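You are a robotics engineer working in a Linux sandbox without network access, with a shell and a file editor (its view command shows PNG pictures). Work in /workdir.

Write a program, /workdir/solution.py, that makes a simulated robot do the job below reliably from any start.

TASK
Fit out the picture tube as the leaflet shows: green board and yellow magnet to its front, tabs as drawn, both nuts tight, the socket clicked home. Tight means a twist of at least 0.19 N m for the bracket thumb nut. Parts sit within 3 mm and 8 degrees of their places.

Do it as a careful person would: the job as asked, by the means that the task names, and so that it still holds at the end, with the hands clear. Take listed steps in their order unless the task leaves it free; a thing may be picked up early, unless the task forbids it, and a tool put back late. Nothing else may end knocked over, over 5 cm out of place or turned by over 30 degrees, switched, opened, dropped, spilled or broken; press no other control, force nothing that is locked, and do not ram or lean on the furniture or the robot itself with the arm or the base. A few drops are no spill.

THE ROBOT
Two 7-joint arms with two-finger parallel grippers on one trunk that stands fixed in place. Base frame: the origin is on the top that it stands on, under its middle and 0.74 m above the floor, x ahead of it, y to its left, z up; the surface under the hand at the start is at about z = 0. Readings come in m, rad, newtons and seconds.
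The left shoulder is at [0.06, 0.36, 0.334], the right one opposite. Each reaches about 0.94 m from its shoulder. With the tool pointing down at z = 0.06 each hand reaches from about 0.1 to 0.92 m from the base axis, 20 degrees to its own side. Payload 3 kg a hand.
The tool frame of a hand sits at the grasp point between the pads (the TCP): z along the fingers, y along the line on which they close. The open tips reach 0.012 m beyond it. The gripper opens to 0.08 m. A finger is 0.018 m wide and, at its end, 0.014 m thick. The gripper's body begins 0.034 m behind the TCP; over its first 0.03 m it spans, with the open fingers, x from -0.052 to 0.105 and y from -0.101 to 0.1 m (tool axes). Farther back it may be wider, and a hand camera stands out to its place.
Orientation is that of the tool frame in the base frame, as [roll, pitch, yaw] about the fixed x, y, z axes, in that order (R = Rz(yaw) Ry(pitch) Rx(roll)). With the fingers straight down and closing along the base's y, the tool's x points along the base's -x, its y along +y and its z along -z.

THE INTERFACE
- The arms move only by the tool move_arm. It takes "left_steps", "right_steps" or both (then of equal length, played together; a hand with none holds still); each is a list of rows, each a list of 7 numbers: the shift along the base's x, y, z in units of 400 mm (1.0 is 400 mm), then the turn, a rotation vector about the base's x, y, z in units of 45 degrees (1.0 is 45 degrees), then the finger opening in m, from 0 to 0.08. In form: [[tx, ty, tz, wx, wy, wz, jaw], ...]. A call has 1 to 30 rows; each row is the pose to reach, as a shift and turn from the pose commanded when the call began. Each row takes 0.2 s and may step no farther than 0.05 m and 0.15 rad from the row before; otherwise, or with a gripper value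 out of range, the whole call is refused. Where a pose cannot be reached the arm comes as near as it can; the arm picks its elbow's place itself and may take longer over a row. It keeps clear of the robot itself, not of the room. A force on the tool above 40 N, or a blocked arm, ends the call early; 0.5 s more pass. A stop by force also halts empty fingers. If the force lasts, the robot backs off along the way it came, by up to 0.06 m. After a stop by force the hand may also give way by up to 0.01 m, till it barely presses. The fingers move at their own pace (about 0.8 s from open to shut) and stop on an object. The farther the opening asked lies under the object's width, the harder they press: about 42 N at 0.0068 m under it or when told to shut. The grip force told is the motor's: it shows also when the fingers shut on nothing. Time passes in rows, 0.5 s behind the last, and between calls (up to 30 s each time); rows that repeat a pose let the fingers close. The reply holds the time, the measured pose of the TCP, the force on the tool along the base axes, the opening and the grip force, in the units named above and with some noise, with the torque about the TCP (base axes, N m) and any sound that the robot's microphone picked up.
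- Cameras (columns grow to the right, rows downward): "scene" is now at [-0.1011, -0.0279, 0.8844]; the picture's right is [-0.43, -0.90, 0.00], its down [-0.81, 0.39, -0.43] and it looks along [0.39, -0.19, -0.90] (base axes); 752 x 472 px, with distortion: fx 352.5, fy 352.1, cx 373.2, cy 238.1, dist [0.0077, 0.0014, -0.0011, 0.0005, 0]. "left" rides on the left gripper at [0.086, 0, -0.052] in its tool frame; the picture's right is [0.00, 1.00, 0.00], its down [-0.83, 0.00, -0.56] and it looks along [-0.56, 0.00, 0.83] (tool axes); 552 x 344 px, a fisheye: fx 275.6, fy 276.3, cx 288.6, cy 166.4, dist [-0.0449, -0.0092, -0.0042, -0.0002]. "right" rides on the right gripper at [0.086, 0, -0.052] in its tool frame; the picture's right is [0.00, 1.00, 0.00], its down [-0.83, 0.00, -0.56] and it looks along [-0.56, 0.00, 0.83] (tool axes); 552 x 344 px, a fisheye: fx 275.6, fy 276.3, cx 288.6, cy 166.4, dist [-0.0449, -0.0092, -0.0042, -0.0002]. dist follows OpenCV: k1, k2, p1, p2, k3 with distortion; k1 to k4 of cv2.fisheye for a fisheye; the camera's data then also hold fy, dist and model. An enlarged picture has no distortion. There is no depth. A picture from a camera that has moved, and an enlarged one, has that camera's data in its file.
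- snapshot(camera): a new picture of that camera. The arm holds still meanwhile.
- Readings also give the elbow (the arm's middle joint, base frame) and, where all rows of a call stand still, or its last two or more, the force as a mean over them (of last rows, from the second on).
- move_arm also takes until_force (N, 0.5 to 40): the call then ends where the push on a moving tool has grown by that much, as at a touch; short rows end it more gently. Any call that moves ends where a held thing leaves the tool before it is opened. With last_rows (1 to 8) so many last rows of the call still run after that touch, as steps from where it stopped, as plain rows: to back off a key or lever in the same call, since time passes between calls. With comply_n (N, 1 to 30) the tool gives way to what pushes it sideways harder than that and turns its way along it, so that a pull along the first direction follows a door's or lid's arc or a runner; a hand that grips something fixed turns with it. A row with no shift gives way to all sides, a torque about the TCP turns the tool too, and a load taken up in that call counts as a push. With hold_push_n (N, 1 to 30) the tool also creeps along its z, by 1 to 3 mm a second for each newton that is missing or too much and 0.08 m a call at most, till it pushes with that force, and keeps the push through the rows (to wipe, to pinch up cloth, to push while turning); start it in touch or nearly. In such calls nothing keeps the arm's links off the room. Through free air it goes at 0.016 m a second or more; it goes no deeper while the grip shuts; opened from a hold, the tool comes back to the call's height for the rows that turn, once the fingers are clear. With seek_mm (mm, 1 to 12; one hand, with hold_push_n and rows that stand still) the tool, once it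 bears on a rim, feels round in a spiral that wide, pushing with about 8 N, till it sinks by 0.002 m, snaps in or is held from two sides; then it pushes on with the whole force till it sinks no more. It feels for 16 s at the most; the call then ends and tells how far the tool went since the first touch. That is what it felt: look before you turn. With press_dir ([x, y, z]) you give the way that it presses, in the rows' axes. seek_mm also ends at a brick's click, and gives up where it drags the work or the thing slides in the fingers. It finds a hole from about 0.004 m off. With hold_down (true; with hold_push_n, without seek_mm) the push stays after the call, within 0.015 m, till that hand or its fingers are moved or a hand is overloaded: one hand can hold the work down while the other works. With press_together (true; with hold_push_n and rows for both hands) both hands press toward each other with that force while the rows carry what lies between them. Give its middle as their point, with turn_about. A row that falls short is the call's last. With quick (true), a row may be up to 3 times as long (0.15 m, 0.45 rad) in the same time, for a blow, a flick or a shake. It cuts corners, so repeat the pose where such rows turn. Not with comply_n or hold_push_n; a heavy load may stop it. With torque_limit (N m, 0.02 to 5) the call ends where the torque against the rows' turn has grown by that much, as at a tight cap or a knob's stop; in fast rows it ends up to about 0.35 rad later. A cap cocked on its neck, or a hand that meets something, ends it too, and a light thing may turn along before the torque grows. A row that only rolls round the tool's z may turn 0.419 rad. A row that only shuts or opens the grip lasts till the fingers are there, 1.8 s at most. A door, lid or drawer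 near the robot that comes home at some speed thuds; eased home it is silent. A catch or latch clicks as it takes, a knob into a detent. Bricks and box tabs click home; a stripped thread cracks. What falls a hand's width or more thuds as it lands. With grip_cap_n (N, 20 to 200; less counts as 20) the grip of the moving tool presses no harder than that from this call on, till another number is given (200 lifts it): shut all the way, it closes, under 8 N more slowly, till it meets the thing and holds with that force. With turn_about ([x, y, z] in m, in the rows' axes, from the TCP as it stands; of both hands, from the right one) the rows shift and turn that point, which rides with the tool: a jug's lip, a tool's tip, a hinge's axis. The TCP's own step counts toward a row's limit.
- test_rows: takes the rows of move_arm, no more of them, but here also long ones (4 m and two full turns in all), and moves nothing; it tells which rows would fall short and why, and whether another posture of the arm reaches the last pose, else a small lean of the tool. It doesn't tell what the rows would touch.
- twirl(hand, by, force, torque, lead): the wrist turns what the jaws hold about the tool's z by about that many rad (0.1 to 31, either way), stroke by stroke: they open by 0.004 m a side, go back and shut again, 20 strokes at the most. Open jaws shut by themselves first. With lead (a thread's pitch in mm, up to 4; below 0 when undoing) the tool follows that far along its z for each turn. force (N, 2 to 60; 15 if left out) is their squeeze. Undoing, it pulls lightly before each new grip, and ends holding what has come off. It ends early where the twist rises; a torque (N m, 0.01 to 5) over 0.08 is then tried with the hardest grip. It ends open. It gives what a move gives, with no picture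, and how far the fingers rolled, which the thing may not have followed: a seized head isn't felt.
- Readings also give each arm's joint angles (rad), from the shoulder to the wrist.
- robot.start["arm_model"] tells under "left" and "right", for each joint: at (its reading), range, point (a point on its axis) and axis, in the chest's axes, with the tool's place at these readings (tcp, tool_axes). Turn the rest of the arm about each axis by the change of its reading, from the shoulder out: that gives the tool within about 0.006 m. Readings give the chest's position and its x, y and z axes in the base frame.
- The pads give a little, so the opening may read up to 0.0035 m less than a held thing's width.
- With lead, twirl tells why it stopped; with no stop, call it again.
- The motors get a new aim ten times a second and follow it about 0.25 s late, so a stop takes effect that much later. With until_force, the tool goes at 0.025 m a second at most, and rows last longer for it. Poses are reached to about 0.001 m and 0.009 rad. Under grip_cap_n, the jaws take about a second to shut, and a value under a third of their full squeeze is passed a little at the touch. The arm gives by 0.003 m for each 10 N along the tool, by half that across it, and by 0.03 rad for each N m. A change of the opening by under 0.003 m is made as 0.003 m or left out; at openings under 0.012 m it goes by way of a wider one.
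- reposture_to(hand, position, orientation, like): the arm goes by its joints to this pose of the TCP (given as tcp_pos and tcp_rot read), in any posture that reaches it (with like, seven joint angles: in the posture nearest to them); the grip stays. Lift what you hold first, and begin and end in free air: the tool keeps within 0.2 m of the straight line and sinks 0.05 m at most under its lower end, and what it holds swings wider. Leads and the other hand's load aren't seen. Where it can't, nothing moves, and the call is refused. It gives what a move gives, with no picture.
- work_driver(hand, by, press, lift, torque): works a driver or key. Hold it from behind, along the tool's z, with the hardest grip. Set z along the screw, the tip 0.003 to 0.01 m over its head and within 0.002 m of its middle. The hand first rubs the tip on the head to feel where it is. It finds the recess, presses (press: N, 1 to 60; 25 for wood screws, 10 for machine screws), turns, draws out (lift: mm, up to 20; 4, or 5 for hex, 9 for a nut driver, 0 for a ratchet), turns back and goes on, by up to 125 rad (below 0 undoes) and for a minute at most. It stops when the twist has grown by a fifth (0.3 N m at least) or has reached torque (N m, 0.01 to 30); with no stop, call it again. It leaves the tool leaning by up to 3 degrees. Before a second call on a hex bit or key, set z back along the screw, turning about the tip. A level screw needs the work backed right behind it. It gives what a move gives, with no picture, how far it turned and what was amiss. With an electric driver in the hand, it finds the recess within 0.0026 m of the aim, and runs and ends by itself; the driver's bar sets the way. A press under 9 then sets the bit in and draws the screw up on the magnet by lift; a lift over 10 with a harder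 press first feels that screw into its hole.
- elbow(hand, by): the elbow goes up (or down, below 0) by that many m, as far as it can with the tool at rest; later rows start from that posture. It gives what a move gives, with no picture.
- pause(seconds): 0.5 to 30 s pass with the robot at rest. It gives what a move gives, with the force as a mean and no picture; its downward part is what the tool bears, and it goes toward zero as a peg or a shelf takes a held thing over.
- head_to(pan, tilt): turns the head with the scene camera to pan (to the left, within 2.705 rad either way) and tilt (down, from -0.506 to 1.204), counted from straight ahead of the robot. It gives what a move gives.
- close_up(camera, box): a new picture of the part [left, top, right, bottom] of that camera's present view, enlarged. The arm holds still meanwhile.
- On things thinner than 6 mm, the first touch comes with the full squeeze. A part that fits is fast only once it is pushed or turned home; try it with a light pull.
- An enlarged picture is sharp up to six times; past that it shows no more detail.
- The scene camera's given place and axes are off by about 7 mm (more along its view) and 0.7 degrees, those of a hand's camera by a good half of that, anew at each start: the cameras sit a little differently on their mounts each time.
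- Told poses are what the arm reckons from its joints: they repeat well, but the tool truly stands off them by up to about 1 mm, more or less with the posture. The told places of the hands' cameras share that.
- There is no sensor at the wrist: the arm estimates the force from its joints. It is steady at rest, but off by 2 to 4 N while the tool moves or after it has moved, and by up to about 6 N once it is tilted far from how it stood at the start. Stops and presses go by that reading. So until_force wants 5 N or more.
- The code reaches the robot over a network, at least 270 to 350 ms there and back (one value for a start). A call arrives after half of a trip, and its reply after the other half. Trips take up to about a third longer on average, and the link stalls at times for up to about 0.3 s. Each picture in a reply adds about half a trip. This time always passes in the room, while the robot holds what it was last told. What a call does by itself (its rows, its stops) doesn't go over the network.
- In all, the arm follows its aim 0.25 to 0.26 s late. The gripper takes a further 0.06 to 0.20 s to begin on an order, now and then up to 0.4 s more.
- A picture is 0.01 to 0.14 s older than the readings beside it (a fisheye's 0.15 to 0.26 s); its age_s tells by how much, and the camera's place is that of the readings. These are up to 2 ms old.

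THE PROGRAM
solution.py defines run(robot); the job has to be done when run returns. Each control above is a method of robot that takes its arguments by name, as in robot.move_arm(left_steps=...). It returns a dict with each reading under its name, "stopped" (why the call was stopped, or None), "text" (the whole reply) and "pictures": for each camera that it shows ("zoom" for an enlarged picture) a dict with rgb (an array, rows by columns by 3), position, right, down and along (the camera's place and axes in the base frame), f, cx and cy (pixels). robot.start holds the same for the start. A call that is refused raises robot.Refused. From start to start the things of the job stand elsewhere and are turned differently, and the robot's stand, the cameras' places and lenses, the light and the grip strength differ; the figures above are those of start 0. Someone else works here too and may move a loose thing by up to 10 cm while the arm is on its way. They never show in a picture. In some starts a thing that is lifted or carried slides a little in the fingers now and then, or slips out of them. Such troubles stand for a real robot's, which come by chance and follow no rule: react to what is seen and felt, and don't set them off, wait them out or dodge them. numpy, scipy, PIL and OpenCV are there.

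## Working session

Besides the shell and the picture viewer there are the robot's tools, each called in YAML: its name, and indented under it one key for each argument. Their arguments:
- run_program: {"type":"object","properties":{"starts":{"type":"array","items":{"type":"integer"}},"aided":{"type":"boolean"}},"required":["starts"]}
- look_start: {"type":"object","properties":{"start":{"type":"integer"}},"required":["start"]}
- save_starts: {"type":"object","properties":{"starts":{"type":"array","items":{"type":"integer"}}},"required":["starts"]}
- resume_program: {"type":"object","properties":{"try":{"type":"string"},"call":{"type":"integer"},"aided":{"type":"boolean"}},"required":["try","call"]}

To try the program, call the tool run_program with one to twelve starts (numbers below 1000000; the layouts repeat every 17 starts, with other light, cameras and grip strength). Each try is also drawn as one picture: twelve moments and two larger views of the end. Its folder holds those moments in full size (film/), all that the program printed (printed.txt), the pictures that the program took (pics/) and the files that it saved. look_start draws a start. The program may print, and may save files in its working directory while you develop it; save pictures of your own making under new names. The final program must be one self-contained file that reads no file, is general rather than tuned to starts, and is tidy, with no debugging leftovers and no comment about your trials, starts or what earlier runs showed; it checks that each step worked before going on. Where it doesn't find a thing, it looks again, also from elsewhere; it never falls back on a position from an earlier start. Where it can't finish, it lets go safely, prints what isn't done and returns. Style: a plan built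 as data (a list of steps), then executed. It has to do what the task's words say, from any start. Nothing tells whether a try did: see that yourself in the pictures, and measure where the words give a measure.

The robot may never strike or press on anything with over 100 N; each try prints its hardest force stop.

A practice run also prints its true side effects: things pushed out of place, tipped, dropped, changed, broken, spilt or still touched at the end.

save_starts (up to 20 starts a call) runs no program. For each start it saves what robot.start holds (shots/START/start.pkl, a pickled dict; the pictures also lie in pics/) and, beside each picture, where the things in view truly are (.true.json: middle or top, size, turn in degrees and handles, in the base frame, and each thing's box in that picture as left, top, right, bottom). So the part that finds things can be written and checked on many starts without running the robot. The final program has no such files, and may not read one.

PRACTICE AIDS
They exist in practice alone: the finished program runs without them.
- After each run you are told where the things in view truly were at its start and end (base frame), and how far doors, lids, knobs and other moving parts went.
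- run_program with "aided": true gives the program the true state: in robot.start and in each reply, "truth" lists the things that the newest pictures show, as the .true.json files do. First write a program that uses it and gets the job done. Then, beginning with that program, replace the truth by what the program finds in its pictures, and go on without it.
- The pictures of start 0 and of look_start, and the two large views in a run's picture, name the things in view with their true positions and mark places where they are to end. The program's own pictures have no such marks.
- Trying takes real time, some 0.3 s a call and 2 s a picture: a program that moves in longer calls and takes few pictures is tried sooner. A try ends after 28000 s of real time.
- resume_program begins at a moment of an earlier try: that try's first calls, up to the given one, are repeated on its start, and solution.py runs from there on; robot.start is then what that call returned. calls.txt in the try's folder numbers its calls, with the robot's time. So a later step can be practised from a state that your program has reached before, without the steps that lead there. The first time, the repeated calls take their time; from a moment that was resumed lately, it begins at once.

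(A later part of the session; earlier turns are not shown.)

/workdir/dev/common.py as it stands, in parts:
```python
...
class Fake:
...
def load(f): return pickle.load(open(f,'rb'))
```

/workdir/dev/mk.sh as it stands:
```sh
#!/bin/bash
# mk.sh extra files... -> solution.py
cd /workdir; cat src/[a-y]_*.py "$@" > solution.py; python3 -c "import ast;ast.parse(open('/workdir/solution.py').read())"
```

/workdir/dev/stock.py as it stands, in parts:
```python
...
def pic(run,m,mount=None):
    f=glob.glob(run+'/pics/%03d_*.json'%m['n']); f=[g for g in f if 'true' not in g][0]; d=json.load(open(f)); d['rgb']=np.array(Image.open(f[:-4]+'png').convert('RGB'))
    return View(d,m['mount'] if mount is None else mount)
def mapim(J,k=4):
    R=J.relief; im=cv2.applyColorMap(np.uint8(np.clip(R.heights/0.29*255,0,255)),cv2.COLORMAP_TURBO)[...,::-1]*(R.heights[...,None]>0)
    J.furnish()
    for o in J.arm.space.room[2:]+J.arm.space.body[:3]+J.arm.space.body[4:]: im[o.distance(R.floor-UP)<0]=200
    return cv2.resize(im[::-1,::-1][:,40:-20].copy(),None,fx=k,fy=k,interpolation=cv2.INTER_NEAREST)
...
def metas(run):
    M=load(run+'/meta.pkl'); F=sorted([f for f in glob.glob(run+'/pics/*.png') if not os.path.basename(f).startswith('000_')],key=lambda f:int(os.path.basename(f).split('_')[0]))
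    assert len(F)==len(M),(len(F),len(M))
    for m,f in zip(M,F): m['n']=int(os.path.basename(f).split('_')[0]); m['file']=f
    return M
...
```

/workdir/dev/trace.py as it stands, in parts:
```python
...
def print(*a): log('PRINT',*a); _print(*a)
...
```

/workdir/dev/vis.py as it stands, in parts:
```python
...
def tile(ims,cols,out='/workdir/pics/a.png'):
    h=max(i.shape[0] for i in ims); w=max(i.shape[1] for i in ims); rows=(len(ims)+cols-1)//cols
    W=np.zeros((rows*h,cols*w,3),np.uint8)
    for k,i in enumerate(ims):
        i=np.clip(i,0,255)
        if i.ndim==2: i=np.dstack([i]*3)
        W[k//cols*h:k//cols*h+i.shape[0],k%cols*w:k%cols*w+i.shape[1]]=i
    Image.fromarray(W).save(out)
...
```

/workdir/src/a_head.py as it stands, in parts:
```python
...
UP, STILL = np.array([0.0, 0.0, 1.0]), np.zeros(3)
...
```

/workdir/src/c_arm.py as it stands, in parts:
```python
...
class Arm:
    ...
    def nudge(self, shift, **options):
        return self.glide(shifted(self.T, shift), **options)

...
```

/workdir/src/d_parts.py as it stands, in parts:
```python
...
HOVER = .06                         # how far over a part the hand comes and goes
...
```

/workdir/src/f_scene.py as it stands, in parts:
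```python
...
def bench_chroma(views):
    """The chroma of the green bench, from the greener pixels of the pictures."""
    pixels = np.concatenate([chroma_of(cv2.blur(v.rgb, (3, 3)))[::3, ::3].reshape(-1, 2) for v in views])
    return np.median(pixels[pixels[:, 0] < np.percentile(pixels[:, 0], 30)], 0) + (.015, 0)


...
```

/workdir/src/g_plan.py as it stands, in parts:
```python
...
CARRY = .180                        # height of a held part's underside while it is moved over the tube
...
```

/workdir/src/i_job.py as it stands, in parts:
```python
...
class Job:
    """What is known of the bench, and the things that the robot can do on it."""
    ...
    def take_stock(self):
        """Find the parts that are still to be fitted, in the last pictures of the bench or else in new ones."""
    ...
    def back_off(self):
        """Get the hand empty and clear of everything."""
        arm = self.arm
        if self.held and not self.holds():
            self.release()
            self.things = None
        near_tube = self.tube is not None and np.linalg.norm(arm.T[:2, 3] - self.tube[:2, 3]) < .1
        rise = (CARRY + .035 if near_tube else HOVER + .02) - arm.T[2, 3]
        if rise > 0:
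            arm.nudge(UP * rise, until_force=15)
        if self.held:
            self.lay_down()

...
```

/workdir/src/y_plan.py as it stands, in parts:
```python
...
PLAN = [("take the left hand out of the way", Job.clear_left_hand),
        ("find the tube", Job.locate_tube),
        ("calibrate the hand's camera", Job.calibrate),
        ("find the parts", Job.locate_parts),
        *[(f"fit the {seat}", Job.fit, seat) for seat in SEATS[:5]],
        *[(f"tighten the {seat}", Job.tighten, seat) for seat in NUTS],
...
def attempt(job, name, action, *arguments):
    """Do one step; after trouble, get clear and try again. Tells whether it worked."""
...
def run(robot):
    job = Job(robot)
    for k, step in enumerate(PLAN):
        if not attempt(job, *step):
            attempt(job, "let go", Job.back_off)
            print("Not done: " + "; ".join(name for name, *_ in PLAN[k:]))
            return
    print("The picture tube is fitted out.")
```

```bash
cd /workdir; sed -n 240,292p src/b_kin.py; sed -n 1,32p src/c_arm.py; cat dev/trace.py dev/log.py dev/mkres.py dev/lg.sh; cat dev/stock.py dev/vis.py
```

```text
        for k in range(900):
            aim = self.sample(start, goal, k)
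            reached = []
            for tree in (trees[k % 2], trees[1 - k % 2]):
                node = min(tree, key=lambda n: joint_distance(n[0], aim))
                for _ in range(8):
                    span = abs(aim - node[0]).max()
                    q = node[0] + (aim - node[0]) * min(1, 0.4 / max(span, 1e-9))
                    if span < 1e-9 or not free(node[0], q):
                        break
                    node = (q, node)
                    tree.append(node)
                reached.append(node)
                if len(reached) == 1:
                    aim = node[0]
            if abs(reached[0][0] - reached[1][0]).max() < 1e-9:
                halves = [unroll(n) for n in (reached if k % 2 == 0 else reached[::-1])]
                return self.shorten(halves[0][::-1] + halves[1][1:], free)
        return None

    def sample(self, start, goal, k):
        """A posture to grow the search toward: mostly one with the tool down, above the way."""
        a, b = self.kin.tool(start), self.kin.tool(goal)
        t = self.random.choice([0, 1, self.random.random()])
        between, spread = start + t * (goal - start), min(0.2, 0.04 + k * 0.002)
        if k % 4 < 3:
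            place = a[:3, 3] + t * (b[:3, 3] - a[:3, 3]) + self.random.normal(0, spread, 3) * (1, 1, 0)
            place[2] += self.random.uniform(0, 0.25)
            T = self.kin.tool(between) if k % 4 else tool_pose(place, self.random.uniform(-np.pi, np.pi))
            q = self.kin.postures(pose(place, self.random.normal(0, 0.2, 3)) @ pose(-T[:3, 3]) @ T)
            q = q[self.kin.margin(q) > 0.04]
            if len(q):
                return q[np.argmin(joint_distance(q, between) + self.random.uniform(0, 8 * spread, len(q)))]
        return np.clip(between + self.random.normal(0, 4 * spread, 7), self.kin.low + 0.04, self.kin.high - 0.04)

    def shorten(self, path, free):
        for _ in range(2):
            short, i = [path[0]], 0
            while i < len(path) - 1:
                i = next(j for j in range(len(path) - 1, i, -1) if j == i + 1 or free(path[i], path[j]))
                short.append(path[i])
            path = [q for a, b in zip(short, short[1:]) for q in np.linspace(a, b, 4, endpoint=False)] + short[-1:]
            path.reverse()
        return short[::-1]


def joint_distance(a, b):
    return np.linalg.norm((a - b) * (1, 1, 1, 1, .7, .7, .35), axis=-1)


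def unroll(node):
    return [] if node is None else [node[0]] + unroll(node[1])


# ---------------------------------------------------------------- driving the arm

SPRING = np.array([.1, .1, .3]) * MM                        # how far the upright hand is bent aside by each newton
EASY, DOUBTFUL = 0.12, 0.04                                 # scores of moves with all the room they need, and hardly any
OVER_BENCH = .10                                            # a part is carried no farther back than this


def steps_of(rows):
    """Rows of (shift, turn, opening), in the robot's units."""
    return [[*map(float, np.r_[np.array(shift) / 0.4, np.array(turn) / (np.pi / 4), jaw])] for shift, turn, jaw in rows]


class Arm:
    """The right arm: its last readings, straight moves, and free moves by its joints."""

    def __init__(self, robot):
        self.robot = robot
        self.kin = Kinematics(robot.start, "right")
        self.space = Space(self.kin)
        self.jaw, self.load = 0.08, None
        self.note(robot.start)

    def note(self, reply):
        self.T = pose(reply["right_tcp_pos"], Rotation.from_euler("xyz", reply["right_tcp_rot"]).as_rotvec())
        self.joints = np.array(reply["right_joint angles"])
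        self.width, self.squeeze = reply["right_width"], reply["right_gripper_force"]
        self.force = np.array(reply.get("right_mean force", reply["right_contact_force"]))
        self.stopped = reply["stopped"]
        return reply

    def play(self, rows, **options):

# ---------------------------------------------------------------- development trace
import sys, traceback, functools
META=[]; JOB=[]
def _tr(name,near=None):
    L=JOB[0].robot; c=[t for k,t in L.truth.items() if t['name']==name]
    if near is not None: c.sort(key=lambda t:np.linalg.norm(np.subtract(t['centre'],near)))
    return c[0] if c else None
def _fmt(T): return '(%.1f %.1f %.1f) az %.1f tilt %.1f'%(*(T[:3,3]*1000),azimuth_of(T[:3,0])/DEG,np.arccos(min(1,T[2,2]))/DEG)
def _short(a):
    if isinstance(a,Seat): return a.part.name+str(a.post or '')
    if isinstance(a,Thing): return a.part.name+_fmt(a.T)
    if isinstance(a,Choice) and a.grip: return 'score %.3f side %.0f lean %.0f slide %.3f'%(a.score,a.grip.side/DEG,a.grip.lean/DEG,a.grip.slide)
    if isinstance(a,np.ndarray): return _fmt(a) if a.shape==(4,4) else str(a)
    return str(a)[:60]
def _wrap(name):
    f=getattr(Job,name)
    def g(s,*a,**k):
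        log(name,*map(_short,a)); t=time.process_time()
        r=f(s,*a,**k)
        if name in('gauge_tube','calibrate','locate_tube'):
            tr=_tr('picture tube'); log('  -> tube',_fmt(s.tube),'truth',tr and (tr['centre'],tr['yaw']))
        if name=='gauge_hold':
            T=s.arm.T@np.linalg.inv(s.tool); tr=_tr(s.held.name,T[:3,3]); log('  -> held',_fmt(T),'truth',tr and (tr['centre'],tr['yaw'],tr['tilt']))
        if name=='sight':
            tr=_tr(a[0].part.name,a[0].pose(s.tube)[:3,3]); log('  -> seen',r is not None and _fmt(r),'truth',tr and (tr['centre'],tr['yaw'],tr['tilt']))
        if name=='take_stock':
            for th in s.things:
                tr=_tr(th.part.name,th.T[:3,3]); log('  ->',_short(th),'truth',tr and (tr['centre'],tr['yaw']))
            pickle.dump(dict(things=[(t.part.name,t.T) for t in s.things],rests=[(r.centre,np.arctan2(r.sin,r.cos)) for r in s.rests],heights=s.relief.heights,tube=s.tube,mount=s.eye.mount,truth=s.robot.truth),open('stock%d.pkl'%s.rounds,'wb'))
        if name in('take_stock','fetch','locate_tube'): log('  cpu %.0f s'%(time.process_time()-t))
        return r
    setattr(Job,name,g)
for _n in [n for n,f in vars(Job).items() if callable(f) and n not in('__init__','viewpoints','furnish','underside','check_hold','holds','take_nut') and not isinstance(f,staticmethod)]: _wrap(_n)
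PLAN=[(n,getattr(Job,f.__name__),*a) for n,f,*a in PLAN]
_fit=fit_edges
def fit_edges(*a,**k):
    r=_fit(*a,**k); who=sys._getframe(1).f_code.co_name
    if who not in('sightings','find_tube'): log('     fit',who,'share %.2f'%r[1],_fmt(r[0]))
    return r
_sight=sightings
def sightings(view,bench,part,centre,reach,keep=4):
    r=_sight(view,bench,part,centre,reach,keep)
    if reach<.1: log('     sightings',part.name,['%.2f %s'%(s,_fmt(T)) for s,T in r[:2]])
    return r
for _n in('whole','cut'):
    def _mk(f):
        def g(s,*a):
            v=f(s,*a); J=JOB[0]; fr=sys._getframe(1)
            while fr.f_code.co_name in('zoom','g','<listcomp>'): fr=fr.f_back
            META.append(dict(n=J.robot.n+1,who=fr.f_code.co_name,T=J.arm.T,tool=J.tool,held=J.held and J.held.name,tube=J.tube,mount=s.mount,bench=J.bench,width=J.arm.width,fitted=len(J.fitted),truth=dict(J.robot.truth)))
            return v
        return g
    setattr(Eye,_n,_mk(getattr(Eye,_n)))
_print=print
def print(*a): log('PRINT',*a); _print(*a)
_init=Job.__init__
def _new(s,robot): JOB.append(s); _init(s,robot)
Job.__init__=_new
_attempt=attempt
def attempt(job,name,*a):
    k=[i for i,s in enumerate(PLAN) if s[0]==name and tuple(s[1:])==a]
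    if k and job.relief:
        pickle.dump(dict(things=[(t.part.name,t.T) for t in job.things or []],rests=[(r.centre,np.arctan2(r.sin,r.cos)) for r in job.rests],heights=job.relief.heights.astype(np.float16),tube=job.tube,mount=job.eye.mount,bench=job.bench,fitted=len(job.fitted),jaw=job.arm.jaw,call=job.robot.n,truth=job.robot.truth),open('state_%d.pkl'%k[0],'wb'))
        log('STEP',k[0],name,'call',job.robot.n)
    return _attempt(job,name,*a)
_run=run
def run(robot):
    try: _run(Logged(robot))
    except Exception: _print(traceback.format_exc()[-900:]); log(traceback.format_exc())
    pickle.dump(META,open('meta.pkl','wb'))

# ---------------------------------------------------------------- development log
import pickle, time
np.set_printoptions(precision=4, suppress=True, linewidth=220)
import builtins
LOG=open('log.txt','w')
def log(*a,**k): builtins.print(*a,file=LOG,flush=True)
class Logged:
    def __init__(s, robot):
        s.r=robot; s.start=robot.start; s.Refused=robot.Refused; s.n=0; s.truth={}; s.tag=''; s.shots=[]; s.learn(robot.start)
    def learn(s,o):
        for t in o.get('truth') or []:
            k=t['name']
            if k=='bracket thumb nut':
                old=[q for q in s.truth if q.startswith(k)]
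                near=[q for q in old if np.linalg.norm(np.subtract(s.truth[q]['centre'],t['centre']))<0.02]
                k=near[0] if near else k+str(len(old))
            s.truth[k]=t
    def __getattr__(s,name):
        f=getattr(s.r,name)
        def call(**kw):
            t=time.time()
            try: o=f(**kw)
            except s.Refused as e:
                log('   REFUSED',name,str(e)[:200],np.round(kw.get('like',[]),2).tolist()); raise
            s.n+=1; s.learn(o)
            extra=[l for l in o['text'].split('\n') if not l.startswith(('left','right_','chest','head','time','right joints allow')) and 'of its own' not in l]
            if name in('snapshot','close_up'): log('   #%d %s %s'%(s.n,name,s.tag),flush=True)
            elif 'right_tcp_pos' in o:
                log('   #%d %s t=%.0f (%.1f) p=%s w=%.4f g=%.0f F=%s Tz=%s'%(s.n,name[:6],o['time_s'],time.time()-t,o['right_tcp_pos'],o['right_width'],o['right_gripper_force'],o['right_contact_force'],o['right_ft_torque'][2]),*(['q=%s'%np.round(o['right_joint angles'],2).tolist()] if name=='reposture_to' else []),(o['stopped'] or '')[:110],*[e[:110] for e in extra if e!=o['stopped'] and 'stops so far' not in e],flush=True)
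            return o
        return call
# mkres.py run step [last step] -> dev/res.py
import sys,pickle,base64,zlib,os,glob
run,k=sys.argv[1],int(sys.argv[2]); last=int(sys.argv[3]) if len(sys.argv)>3 else 99
f='/workdir/runs/%s/state_%d.pkl'%(run,k)
if os.path.exists(f): S=pickle.load(open(f,'rb'))
else:
    S=pickle.load(open('/workdir/runs/%s/stock1.pkl'%run,'rb')); M=pickle.load(open('/workdir/runs/%s/meta.pkl'%run,'rb')); n=k-4 if k<9 else 5 if k<11 else k-6
    m=[m for m in M if m['fitted']==n][0]; S.update(tube=m['tube'],bench=m['bench'],fitted=n,jaw=.04,call='?')
    done=['rubber cushion ring','deflection yoke','yoke bracket','bracket thumb nut','bracket thumb nut','red centring ring','blue centring ring','focus magnet','ion trap'][:n]
    S['things']=[t for t in S['things'] if t[0] not in done]
S.pop('truth',None); print('call',S['call'])
open('/workdir/dev/res.py','w').write('''
import base64,zlib
_S=pickle.loads(zlib.decompress(base64.b64decode(%r)))
_P={p.name:p for p in (CUSHION,YOKE,BRACKET,NUT,RED,BLUE,MAGNET,TRAP,SOCKET)}
_new2=Job.__init__
def _res(J,robot):
    st=robot.start=dict(robot.start); st['arm_model']=_AM; st['pictures']={'right':robot.snapshot(camera='right')['pictures']['right']}; robot.n=0
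    _new2(J,robot); S=_S; J.tube=S['tube']; J.eye.mount=S['mount']; J.bench=S['bench']; J.fitted=SEATS[:S['fitted']]; J.arm.jaw=S['jaw']; J.rounds=1
    J.things=[Thing(_P[k],T) for k,T in S['things']]; J.rests=[Block(c,a,REST_HALF,REST_TOP) for c,a in S['rests']]
    R=J.relief=Relief.__new__(Relief); R.heights=S['heights'].astype(float); R.field=None
    xs,ys,R.zs=(np.arange(a,b,R.STEP) for a,b in zip(R.LOW,R.HIGH)); R.floor=np.stack(np.meshgrid(xs,ys,[0],indexing='ij'),-1)[:,:,0]
    R.centre,R.radius,R.top=(R.LOW+R.HIGH)[:2]/2,1,R.CEILING+.02
Job.__init__=_res
_AM=%r
_att=attempt
def attempt(job,name,*a):
    k=[i for i,s in enumerate(PLAN) if s[0]==name and tuple(s[1:])==a]
    return True if k and not %d<=k[0]<=%d else _att(job,name,*a)
'''%(base64.b64encode(zlib.compress(pickle.dumps(S))).decode(),pickle.load(open('/workdir/shots/1/start.pkl','rb'))['arm_model'],k,last))
#!/bin/bash
# lg.sh run from-pattern lines
grep -v "repost\|snapshot\|close_up" runs/$1/log.txt | sed 's/ q=\[.*\]//; s/move_a //' | cut -c1-${4:-170} | grep -m1 -A$3 -- "$2"
exec(open('/workdir/dev/vis.py').read())
def rundir(n,pat='03[12]'): return glob.glob('/workdir/runs/%s_start%d'%(pat,n))[0]
def stocked(n):
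    run=rundir(n); J=Job(Fake(n%17)); S=load(sorted(glob.glob(run+'/stock*.pkl'))[-1]); J.tube=S['tube']; J.eye.mount=S['mount']
    J.things=[Thing(PARTS[k],T) for k,T in S['things']]; J.rests=[Block(c,a,REST_HALF,REST_TOP) for c,a in S['rests']]
    R=J.relief=Relief.__new__(Relief); R.heights=S['heights']; R.field=None
    xs,ys,R.zs=(np.arange(a,b,R.STEP) for a,b in zip(R.LOW,R.HIGH)); R.floor=np.stack(np.meshgrid(xs,ys,[0],indexing='ij'),-1)[:,:,0]
    R.centre,R.radius,R.top=(R.LOW+R.HIGH)[:2]/2,1,R.CEILING+.02
    J.truth=S['truth']; J.run=run
    return J
def pic(run,m,mount=None):
    f=glob.glob(run+'/pics/%03d_*.json'%m['n']); f=[g for g in f if 'true' not in g][0]; d=json.load(open(f)); d['rgb']=np.array(Image.open(f[:-4]+'png').convert('RGB'))
    return View(d,m['mount'] if mount is None else mount)
def mapim(J,k=4):
    R=J.relief; im=cv2.applyColorMap(np.uint8(np.clip(R.heights/0.29*255,0,255)),cv2.COLORMAP_TURBO)[...,::-1]*(R.heights[...,None]>0)
    J.furnish()
    for o in J.arm.space.room[2:]+J.arm.space.body[:3]+J.arm.space.body[4:]: im[o.distance(R.floor-UP)<0]=200
    return cv2.resize(im[::-1,::-1][:,40:-20].copy(),None,fx=k,fy=k,interpolation=cv2.INTER_NEAREST)
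def why(J,tools,jaw):
    S=J.arm.space; hand=hand_points(jaw); full=S.room; out=[]; S.furnish([WALL]); base=S.hand_gaps(np.array(tools),hand)[0].min()
    for o in full:
        S.furnish([WALL,o]); g=S.hand_gaps(np.array(tools),hand)[0].min()
        if g<0.008 and g<base-1e-6: out.append('%s@%s %.1f'%(type(o).__name__,np.round(o.centre,2),g*1000))
    S.furnish(full); own=S.hand_gaps(np.array(tools),hand)[1].min()
    arm=[]
    for T in tools:
        q=J.arm.kin.postures(T)
        if not len(q): arm.append('unreach'); continue
        r,o=S.arm_gaps(q); m=J.arm.kin.margin(q); sc=np.min([(r-.006)*7,(o-SELF_GAP)*11,m],0); k=sc.argmax(); arm.append('r%.0f o%.0f m%.2f'%(r[k]*1000,o[k]*1000,m[k]))
    return 'own %.0f | %s | %s'%(own*1000,'; '.join(out),'; '.join(arm))
def soft(J,tools,jaw):
    S=J.arm.space; r,o,_=S.hand_gaps(np.array(tools),hand_points(jaw)); sc=min((r.min()-.0015)*25,(o.min()-SELF_GAP)*11)
    if sc<-.25: return sc
    for T in tools:
        q=J.arm.kin.postures(T)
        if not len(q): return -1
        r,o=S.arm_gaps(q); sc=min(sc,np.min([(r-.006)*7,(o-SELF_GAP)*11,J.arm.kin.margin(q)],0).max())
    return sc
def upto(n,name,near):
    J=stocked(n); th=min([t for t in J.things if name in t.part.name],key=lambda t:np.linalg.norm(t.T[:2,3]-near))
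    k=[s.part for s in SEATS].index(th.part)+(th.part is NUT); J.fitted=SEATS[:k]; J.things=[t for t in J.things if t.part not in [s.part for s in J.fitted]]; J.furnish(without=th)
    return J,th
def metas(run):
    M=load(run+'/meta.pkl'); F=sorted([f for f in glob.glob(run+'/pics/*.png') if not os.path.basename(f).startswith('000_')],key=lambda f:int(os.path.basename(f).split('_')[0]))
    assert len(F)==len(M),(len(F),len(M))
    for m,f in zip(M,F): m['n']=int(os.path.basename(f).split('_')[0]); m['file']=f
    return M
def staged(run,k):
    """the job as it stood at step k of a traced run"""
    run='/workdir/runs/'+run; J=Job(Fake(int(run.split('start')[1])%17)); S=load(run+'/state_%d.pkl'%k); J.tube=S['tube']; J.eye.mount=S['mount']; J.bench=S['bench']; J.fitted=SEATS[:S['fitted']]
    J.things=[Thing(PARTS[k],T) for k,T in S['things']]; J.rests=[Block(c,a,REST_HALF,REST_TOP) for c,a in S['rests']]
    R=J.relief=Relief.__new__(Relief); R.heights=S['heights'].astype(float); R.field=None
    xs,ys,R.zs=(np.arange(a,b,R.STEP) for a,b in zip(R.LOW,R.HIGH)); R.floor=np.stack(np.meshgrid(xs,ys,[0],indexing='ij'),-1)[:,:,0]
    R.centre,R.radius,R.top=(R.LOW+R.HIGH)[:2]/2,1,R.CEILING+.02; J.truth=S['truth']; J.run=run; J.furnish()
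    return J
exec(open('/workdir/dev/common.py').read())
from PIL import Image
RUNS=sorted(glob.glob('/workdir/runs/029_start*')+glob.glob('/workdir/runs/030_start*'),key=lambda r:int(r.split('start')[1]))
RUNS=[r for r in RUNS if os.path.exists(r+'/truth.pkl')]
def tile(ims,cols,out='/workdir/pics/a.png'):
    h=max(i.shape[0] for i in ims); w=max(i.shape[1] for i in ims); rows=(len(ims)+cols-1)//cols
    W=np.zeros((rows*h,cols*w,3),np.uint8)
    for k,i in enumerate(ims):
        i=np.clip(i,0,255)
        if i.ndim==2: i=np.dstack([i]*3)
        W[k//cols*h:k//cols*h+i.shape[0],k%cols*w:k%cols*w+i.shape[1]]=i
    Image.fromarray(W).save(out)
def rectify(v,T,half,n=540,grid=0.005,gamma=1):
    g=plane(np.zeros(3),half,2*half/n)[:n,:n]; im=sample(v.rgb,v.project(apply(T,g)))[::-1].copy()
    im=255*(im/255)**gamma
    if grid:
        o=im.copy(); c=np.ceil(n/2)
        for k in range(-int(half/grid),int(half/grid)+1):
            i=int(round(k*grid*n/2/half+c)); col=(255,255,0) if k==0 else (0,255,255)
            cv2.line(o,(i,0),(i,n),col,1); cv2.line(o,(0,n-1-i),(n,n-1-i),col,1)
        im=0.8*im+0.2*o
    return im
def overlay(v,edges,T,size=420,crop=1.25,text='',gamma=0.8):
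    p=apply(T,edges[:,0]); u=v.project(p); s=v.T[:3,3]-p; ok=(s*(edges[:,2]@T[:3,:3].T)).sum(1)>0.1*np.linalg.norm(s,axis=1)
    c=(u.min(0)+u.max(0))/2; h=(u.max(0)-u.min(0)).max()/2*crop; k=size/2/h
    im=cv2.warpAffine(v.rgb,np.array([[k,0,size/2-k*c[0]],[0,k,size/2-k*c[1]]]),(size,size),flags=cv2.INTER_CUBIC)
    im=(255*(np.clip(im,0,255)/255)**gamma).astype(np.uint8)
    for q in ((u[ok]-c)*k+size/2): cv2.circle(im,tuple(np.rint(q*16).astype(int)),12,(0,255,255),-1,cv2.LINE_AA,4)
    cv2.putText(im,text,(3,14),0,0.45,(255,255,0),1)
    return im
```

```bash
cd /workdir; python3 - <<'E'
import re
p='src/i_job.py'; s=open(p).read()
s=s.replace('''        rise = (CARRY + .035 if near_tube else HOVER + .02) - arm.T[2, 3]
        if rise > 0:
            arm.nudge(UP * rise, until_force=15)
''','''        arm.nudge(UP * max((CARRY + .035 if near_tube else HOVER + .02) - arm.T[2, 3], .02), until_force=15)
''')
open(p,'w').write(s)
p='src/y_plan.py'; s=open(p).read()
s=s.replace('''            attempt(job, "let go", Job.back_off)
''','''            attempt(job, "let go", Job.back_off)
            attempt(job, *PLAN[-1])
''')
open(p,'w').write(s)
E
cat dev/common.py; cat > dev/g1.py <<'E'
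exec(open('/workdir/dev/stock.py').read())
import time
for run in sys.argv[1:]:
    run='/workdir/runs/'+run; M=metas(run); S=load(run+'/stock1.pkl')
    L=[m for m in M if m['who']=='look_round'][:18]
    V=[pic(run,m,S['mount']) for m in L]
    J=Job(Fake(int(run.split('start')[1])%17)); J.tiles=[v for v in V if v.bend is None]; J.wholes=[v for v in V if v.bend is not None]; J.tube=S['tube']; J.bench=bench_chroma(J.tiles)
    t=time.time(); w=J.take_stock(); print(run,[p.name for p in w],time.time()-t)
    for th in J.things: print('  ',th.part.name,np.round(th.T[:3,3]*1000,1))
    tile([mapim(J)],1)
E
OMP_NUM_THREADS=1 python3 dev/g1.py 062_start38
```

```text
import pickle,time,json,sys,os,glob
exec(''.join(open(f).read() for f in sorted(glob.glob('/workdir/src/[a-y]_*.py'))))
np.set_printoptions(precision=3,suppress=True,linewidth=200)
PARTS={p.name:p for p in (CUSHION,YOKE,BRACKET,NUT,RED,BLUE,MAGNET,TRAP,SOCKET)}
class Fake:
    class Refused(Exception): pass
    asked=0
    def test_rows(s,**k): Fake.asked+=1; return dict(text='')
    def __init__(s,n): s.start=pickle.load(open(f'/workdir/shots/{n}/start.pkl','rb'))
def part_pose(t):
    p=PARTS[t['name']]; az=(t['yaw']-(0 if p is BRACKET else 90))*DEG
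    c=np.array(t['centre'],float); c[2]=t['foot_top_z'][0] if 'foot_top_z' in t else p.lies_at[0]
    if p.nose: c-=heading(az)*(p.nose.reach-max(p.radius,p.foot))/2
    return level(c,az)
def truth(n):
    T={}
    for c in ['scene','right','left']:
        for t in json.load(open(f'/workdir/shots/{n}/pics/000_{c}.true.json'))['things']: T[(t['name'],tuple(t['centre']))]=t
    return list(T.values())
TY={0:-.4,1:-.25,2:-.45,3:-.4,4:-.25,5:-.35,6:-.4,7:-.35,8:-.35,9:-.35,10:-.4,11:-.35,12:-.35,13:-.45,14:-.35,15:-.45,16:-.35}
def fixed_room(things,ty):
    room=[Block((0.125,ty-0.323),0,(0.135,0.055),0.105),Block((0.15,ty-0.6),0,(0.1,0.2),0.11),Block((0.414,ty-0.565),0,(0.097,0.21),0.265)]
    for t in things:
        if t['name']=='picture tube leaflet': room.append(Block(t['centre'],(t['yaw']+90)*DEG,(0.097,0.21),0.265))
        if t['name']=='bracket rest': room.append(Block(t['centre'],t['yaw']*DEG,(0.022,0.045),0.014))
    return room
def all_truth(n):
    """things of a layout"""
    return truth(n)
def load(f): return pickle.load(open(f,'rb'))
/workdir/runs/062_start38 [] 44.11064434051514
   yoke bracket [ 255.  -384.1   14. ]
   blue centring ring [ 440.1 -161.7    0. ]
   focus magnet [308.8  10.2   0. ]
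   rubber cushion ring [ 136.5 -218.1    0. ]
   ion trap [203.6  18.4   0. ]
   deflection yoke [162.2 -96.4   0. ]
   bracket thumb nut [ 208.3 -457.5    0. ]
   red centring ring [402.2 -19.    0. ]
   bracket thumb nut [ 373.2 -367.9    0. ]
   neck socket [ 439.5 -342.4    0. ]
```

```bash
cd /workdir; dev/mk.sh dev/log.py dev/trace.py
```

```text
(no output)
```

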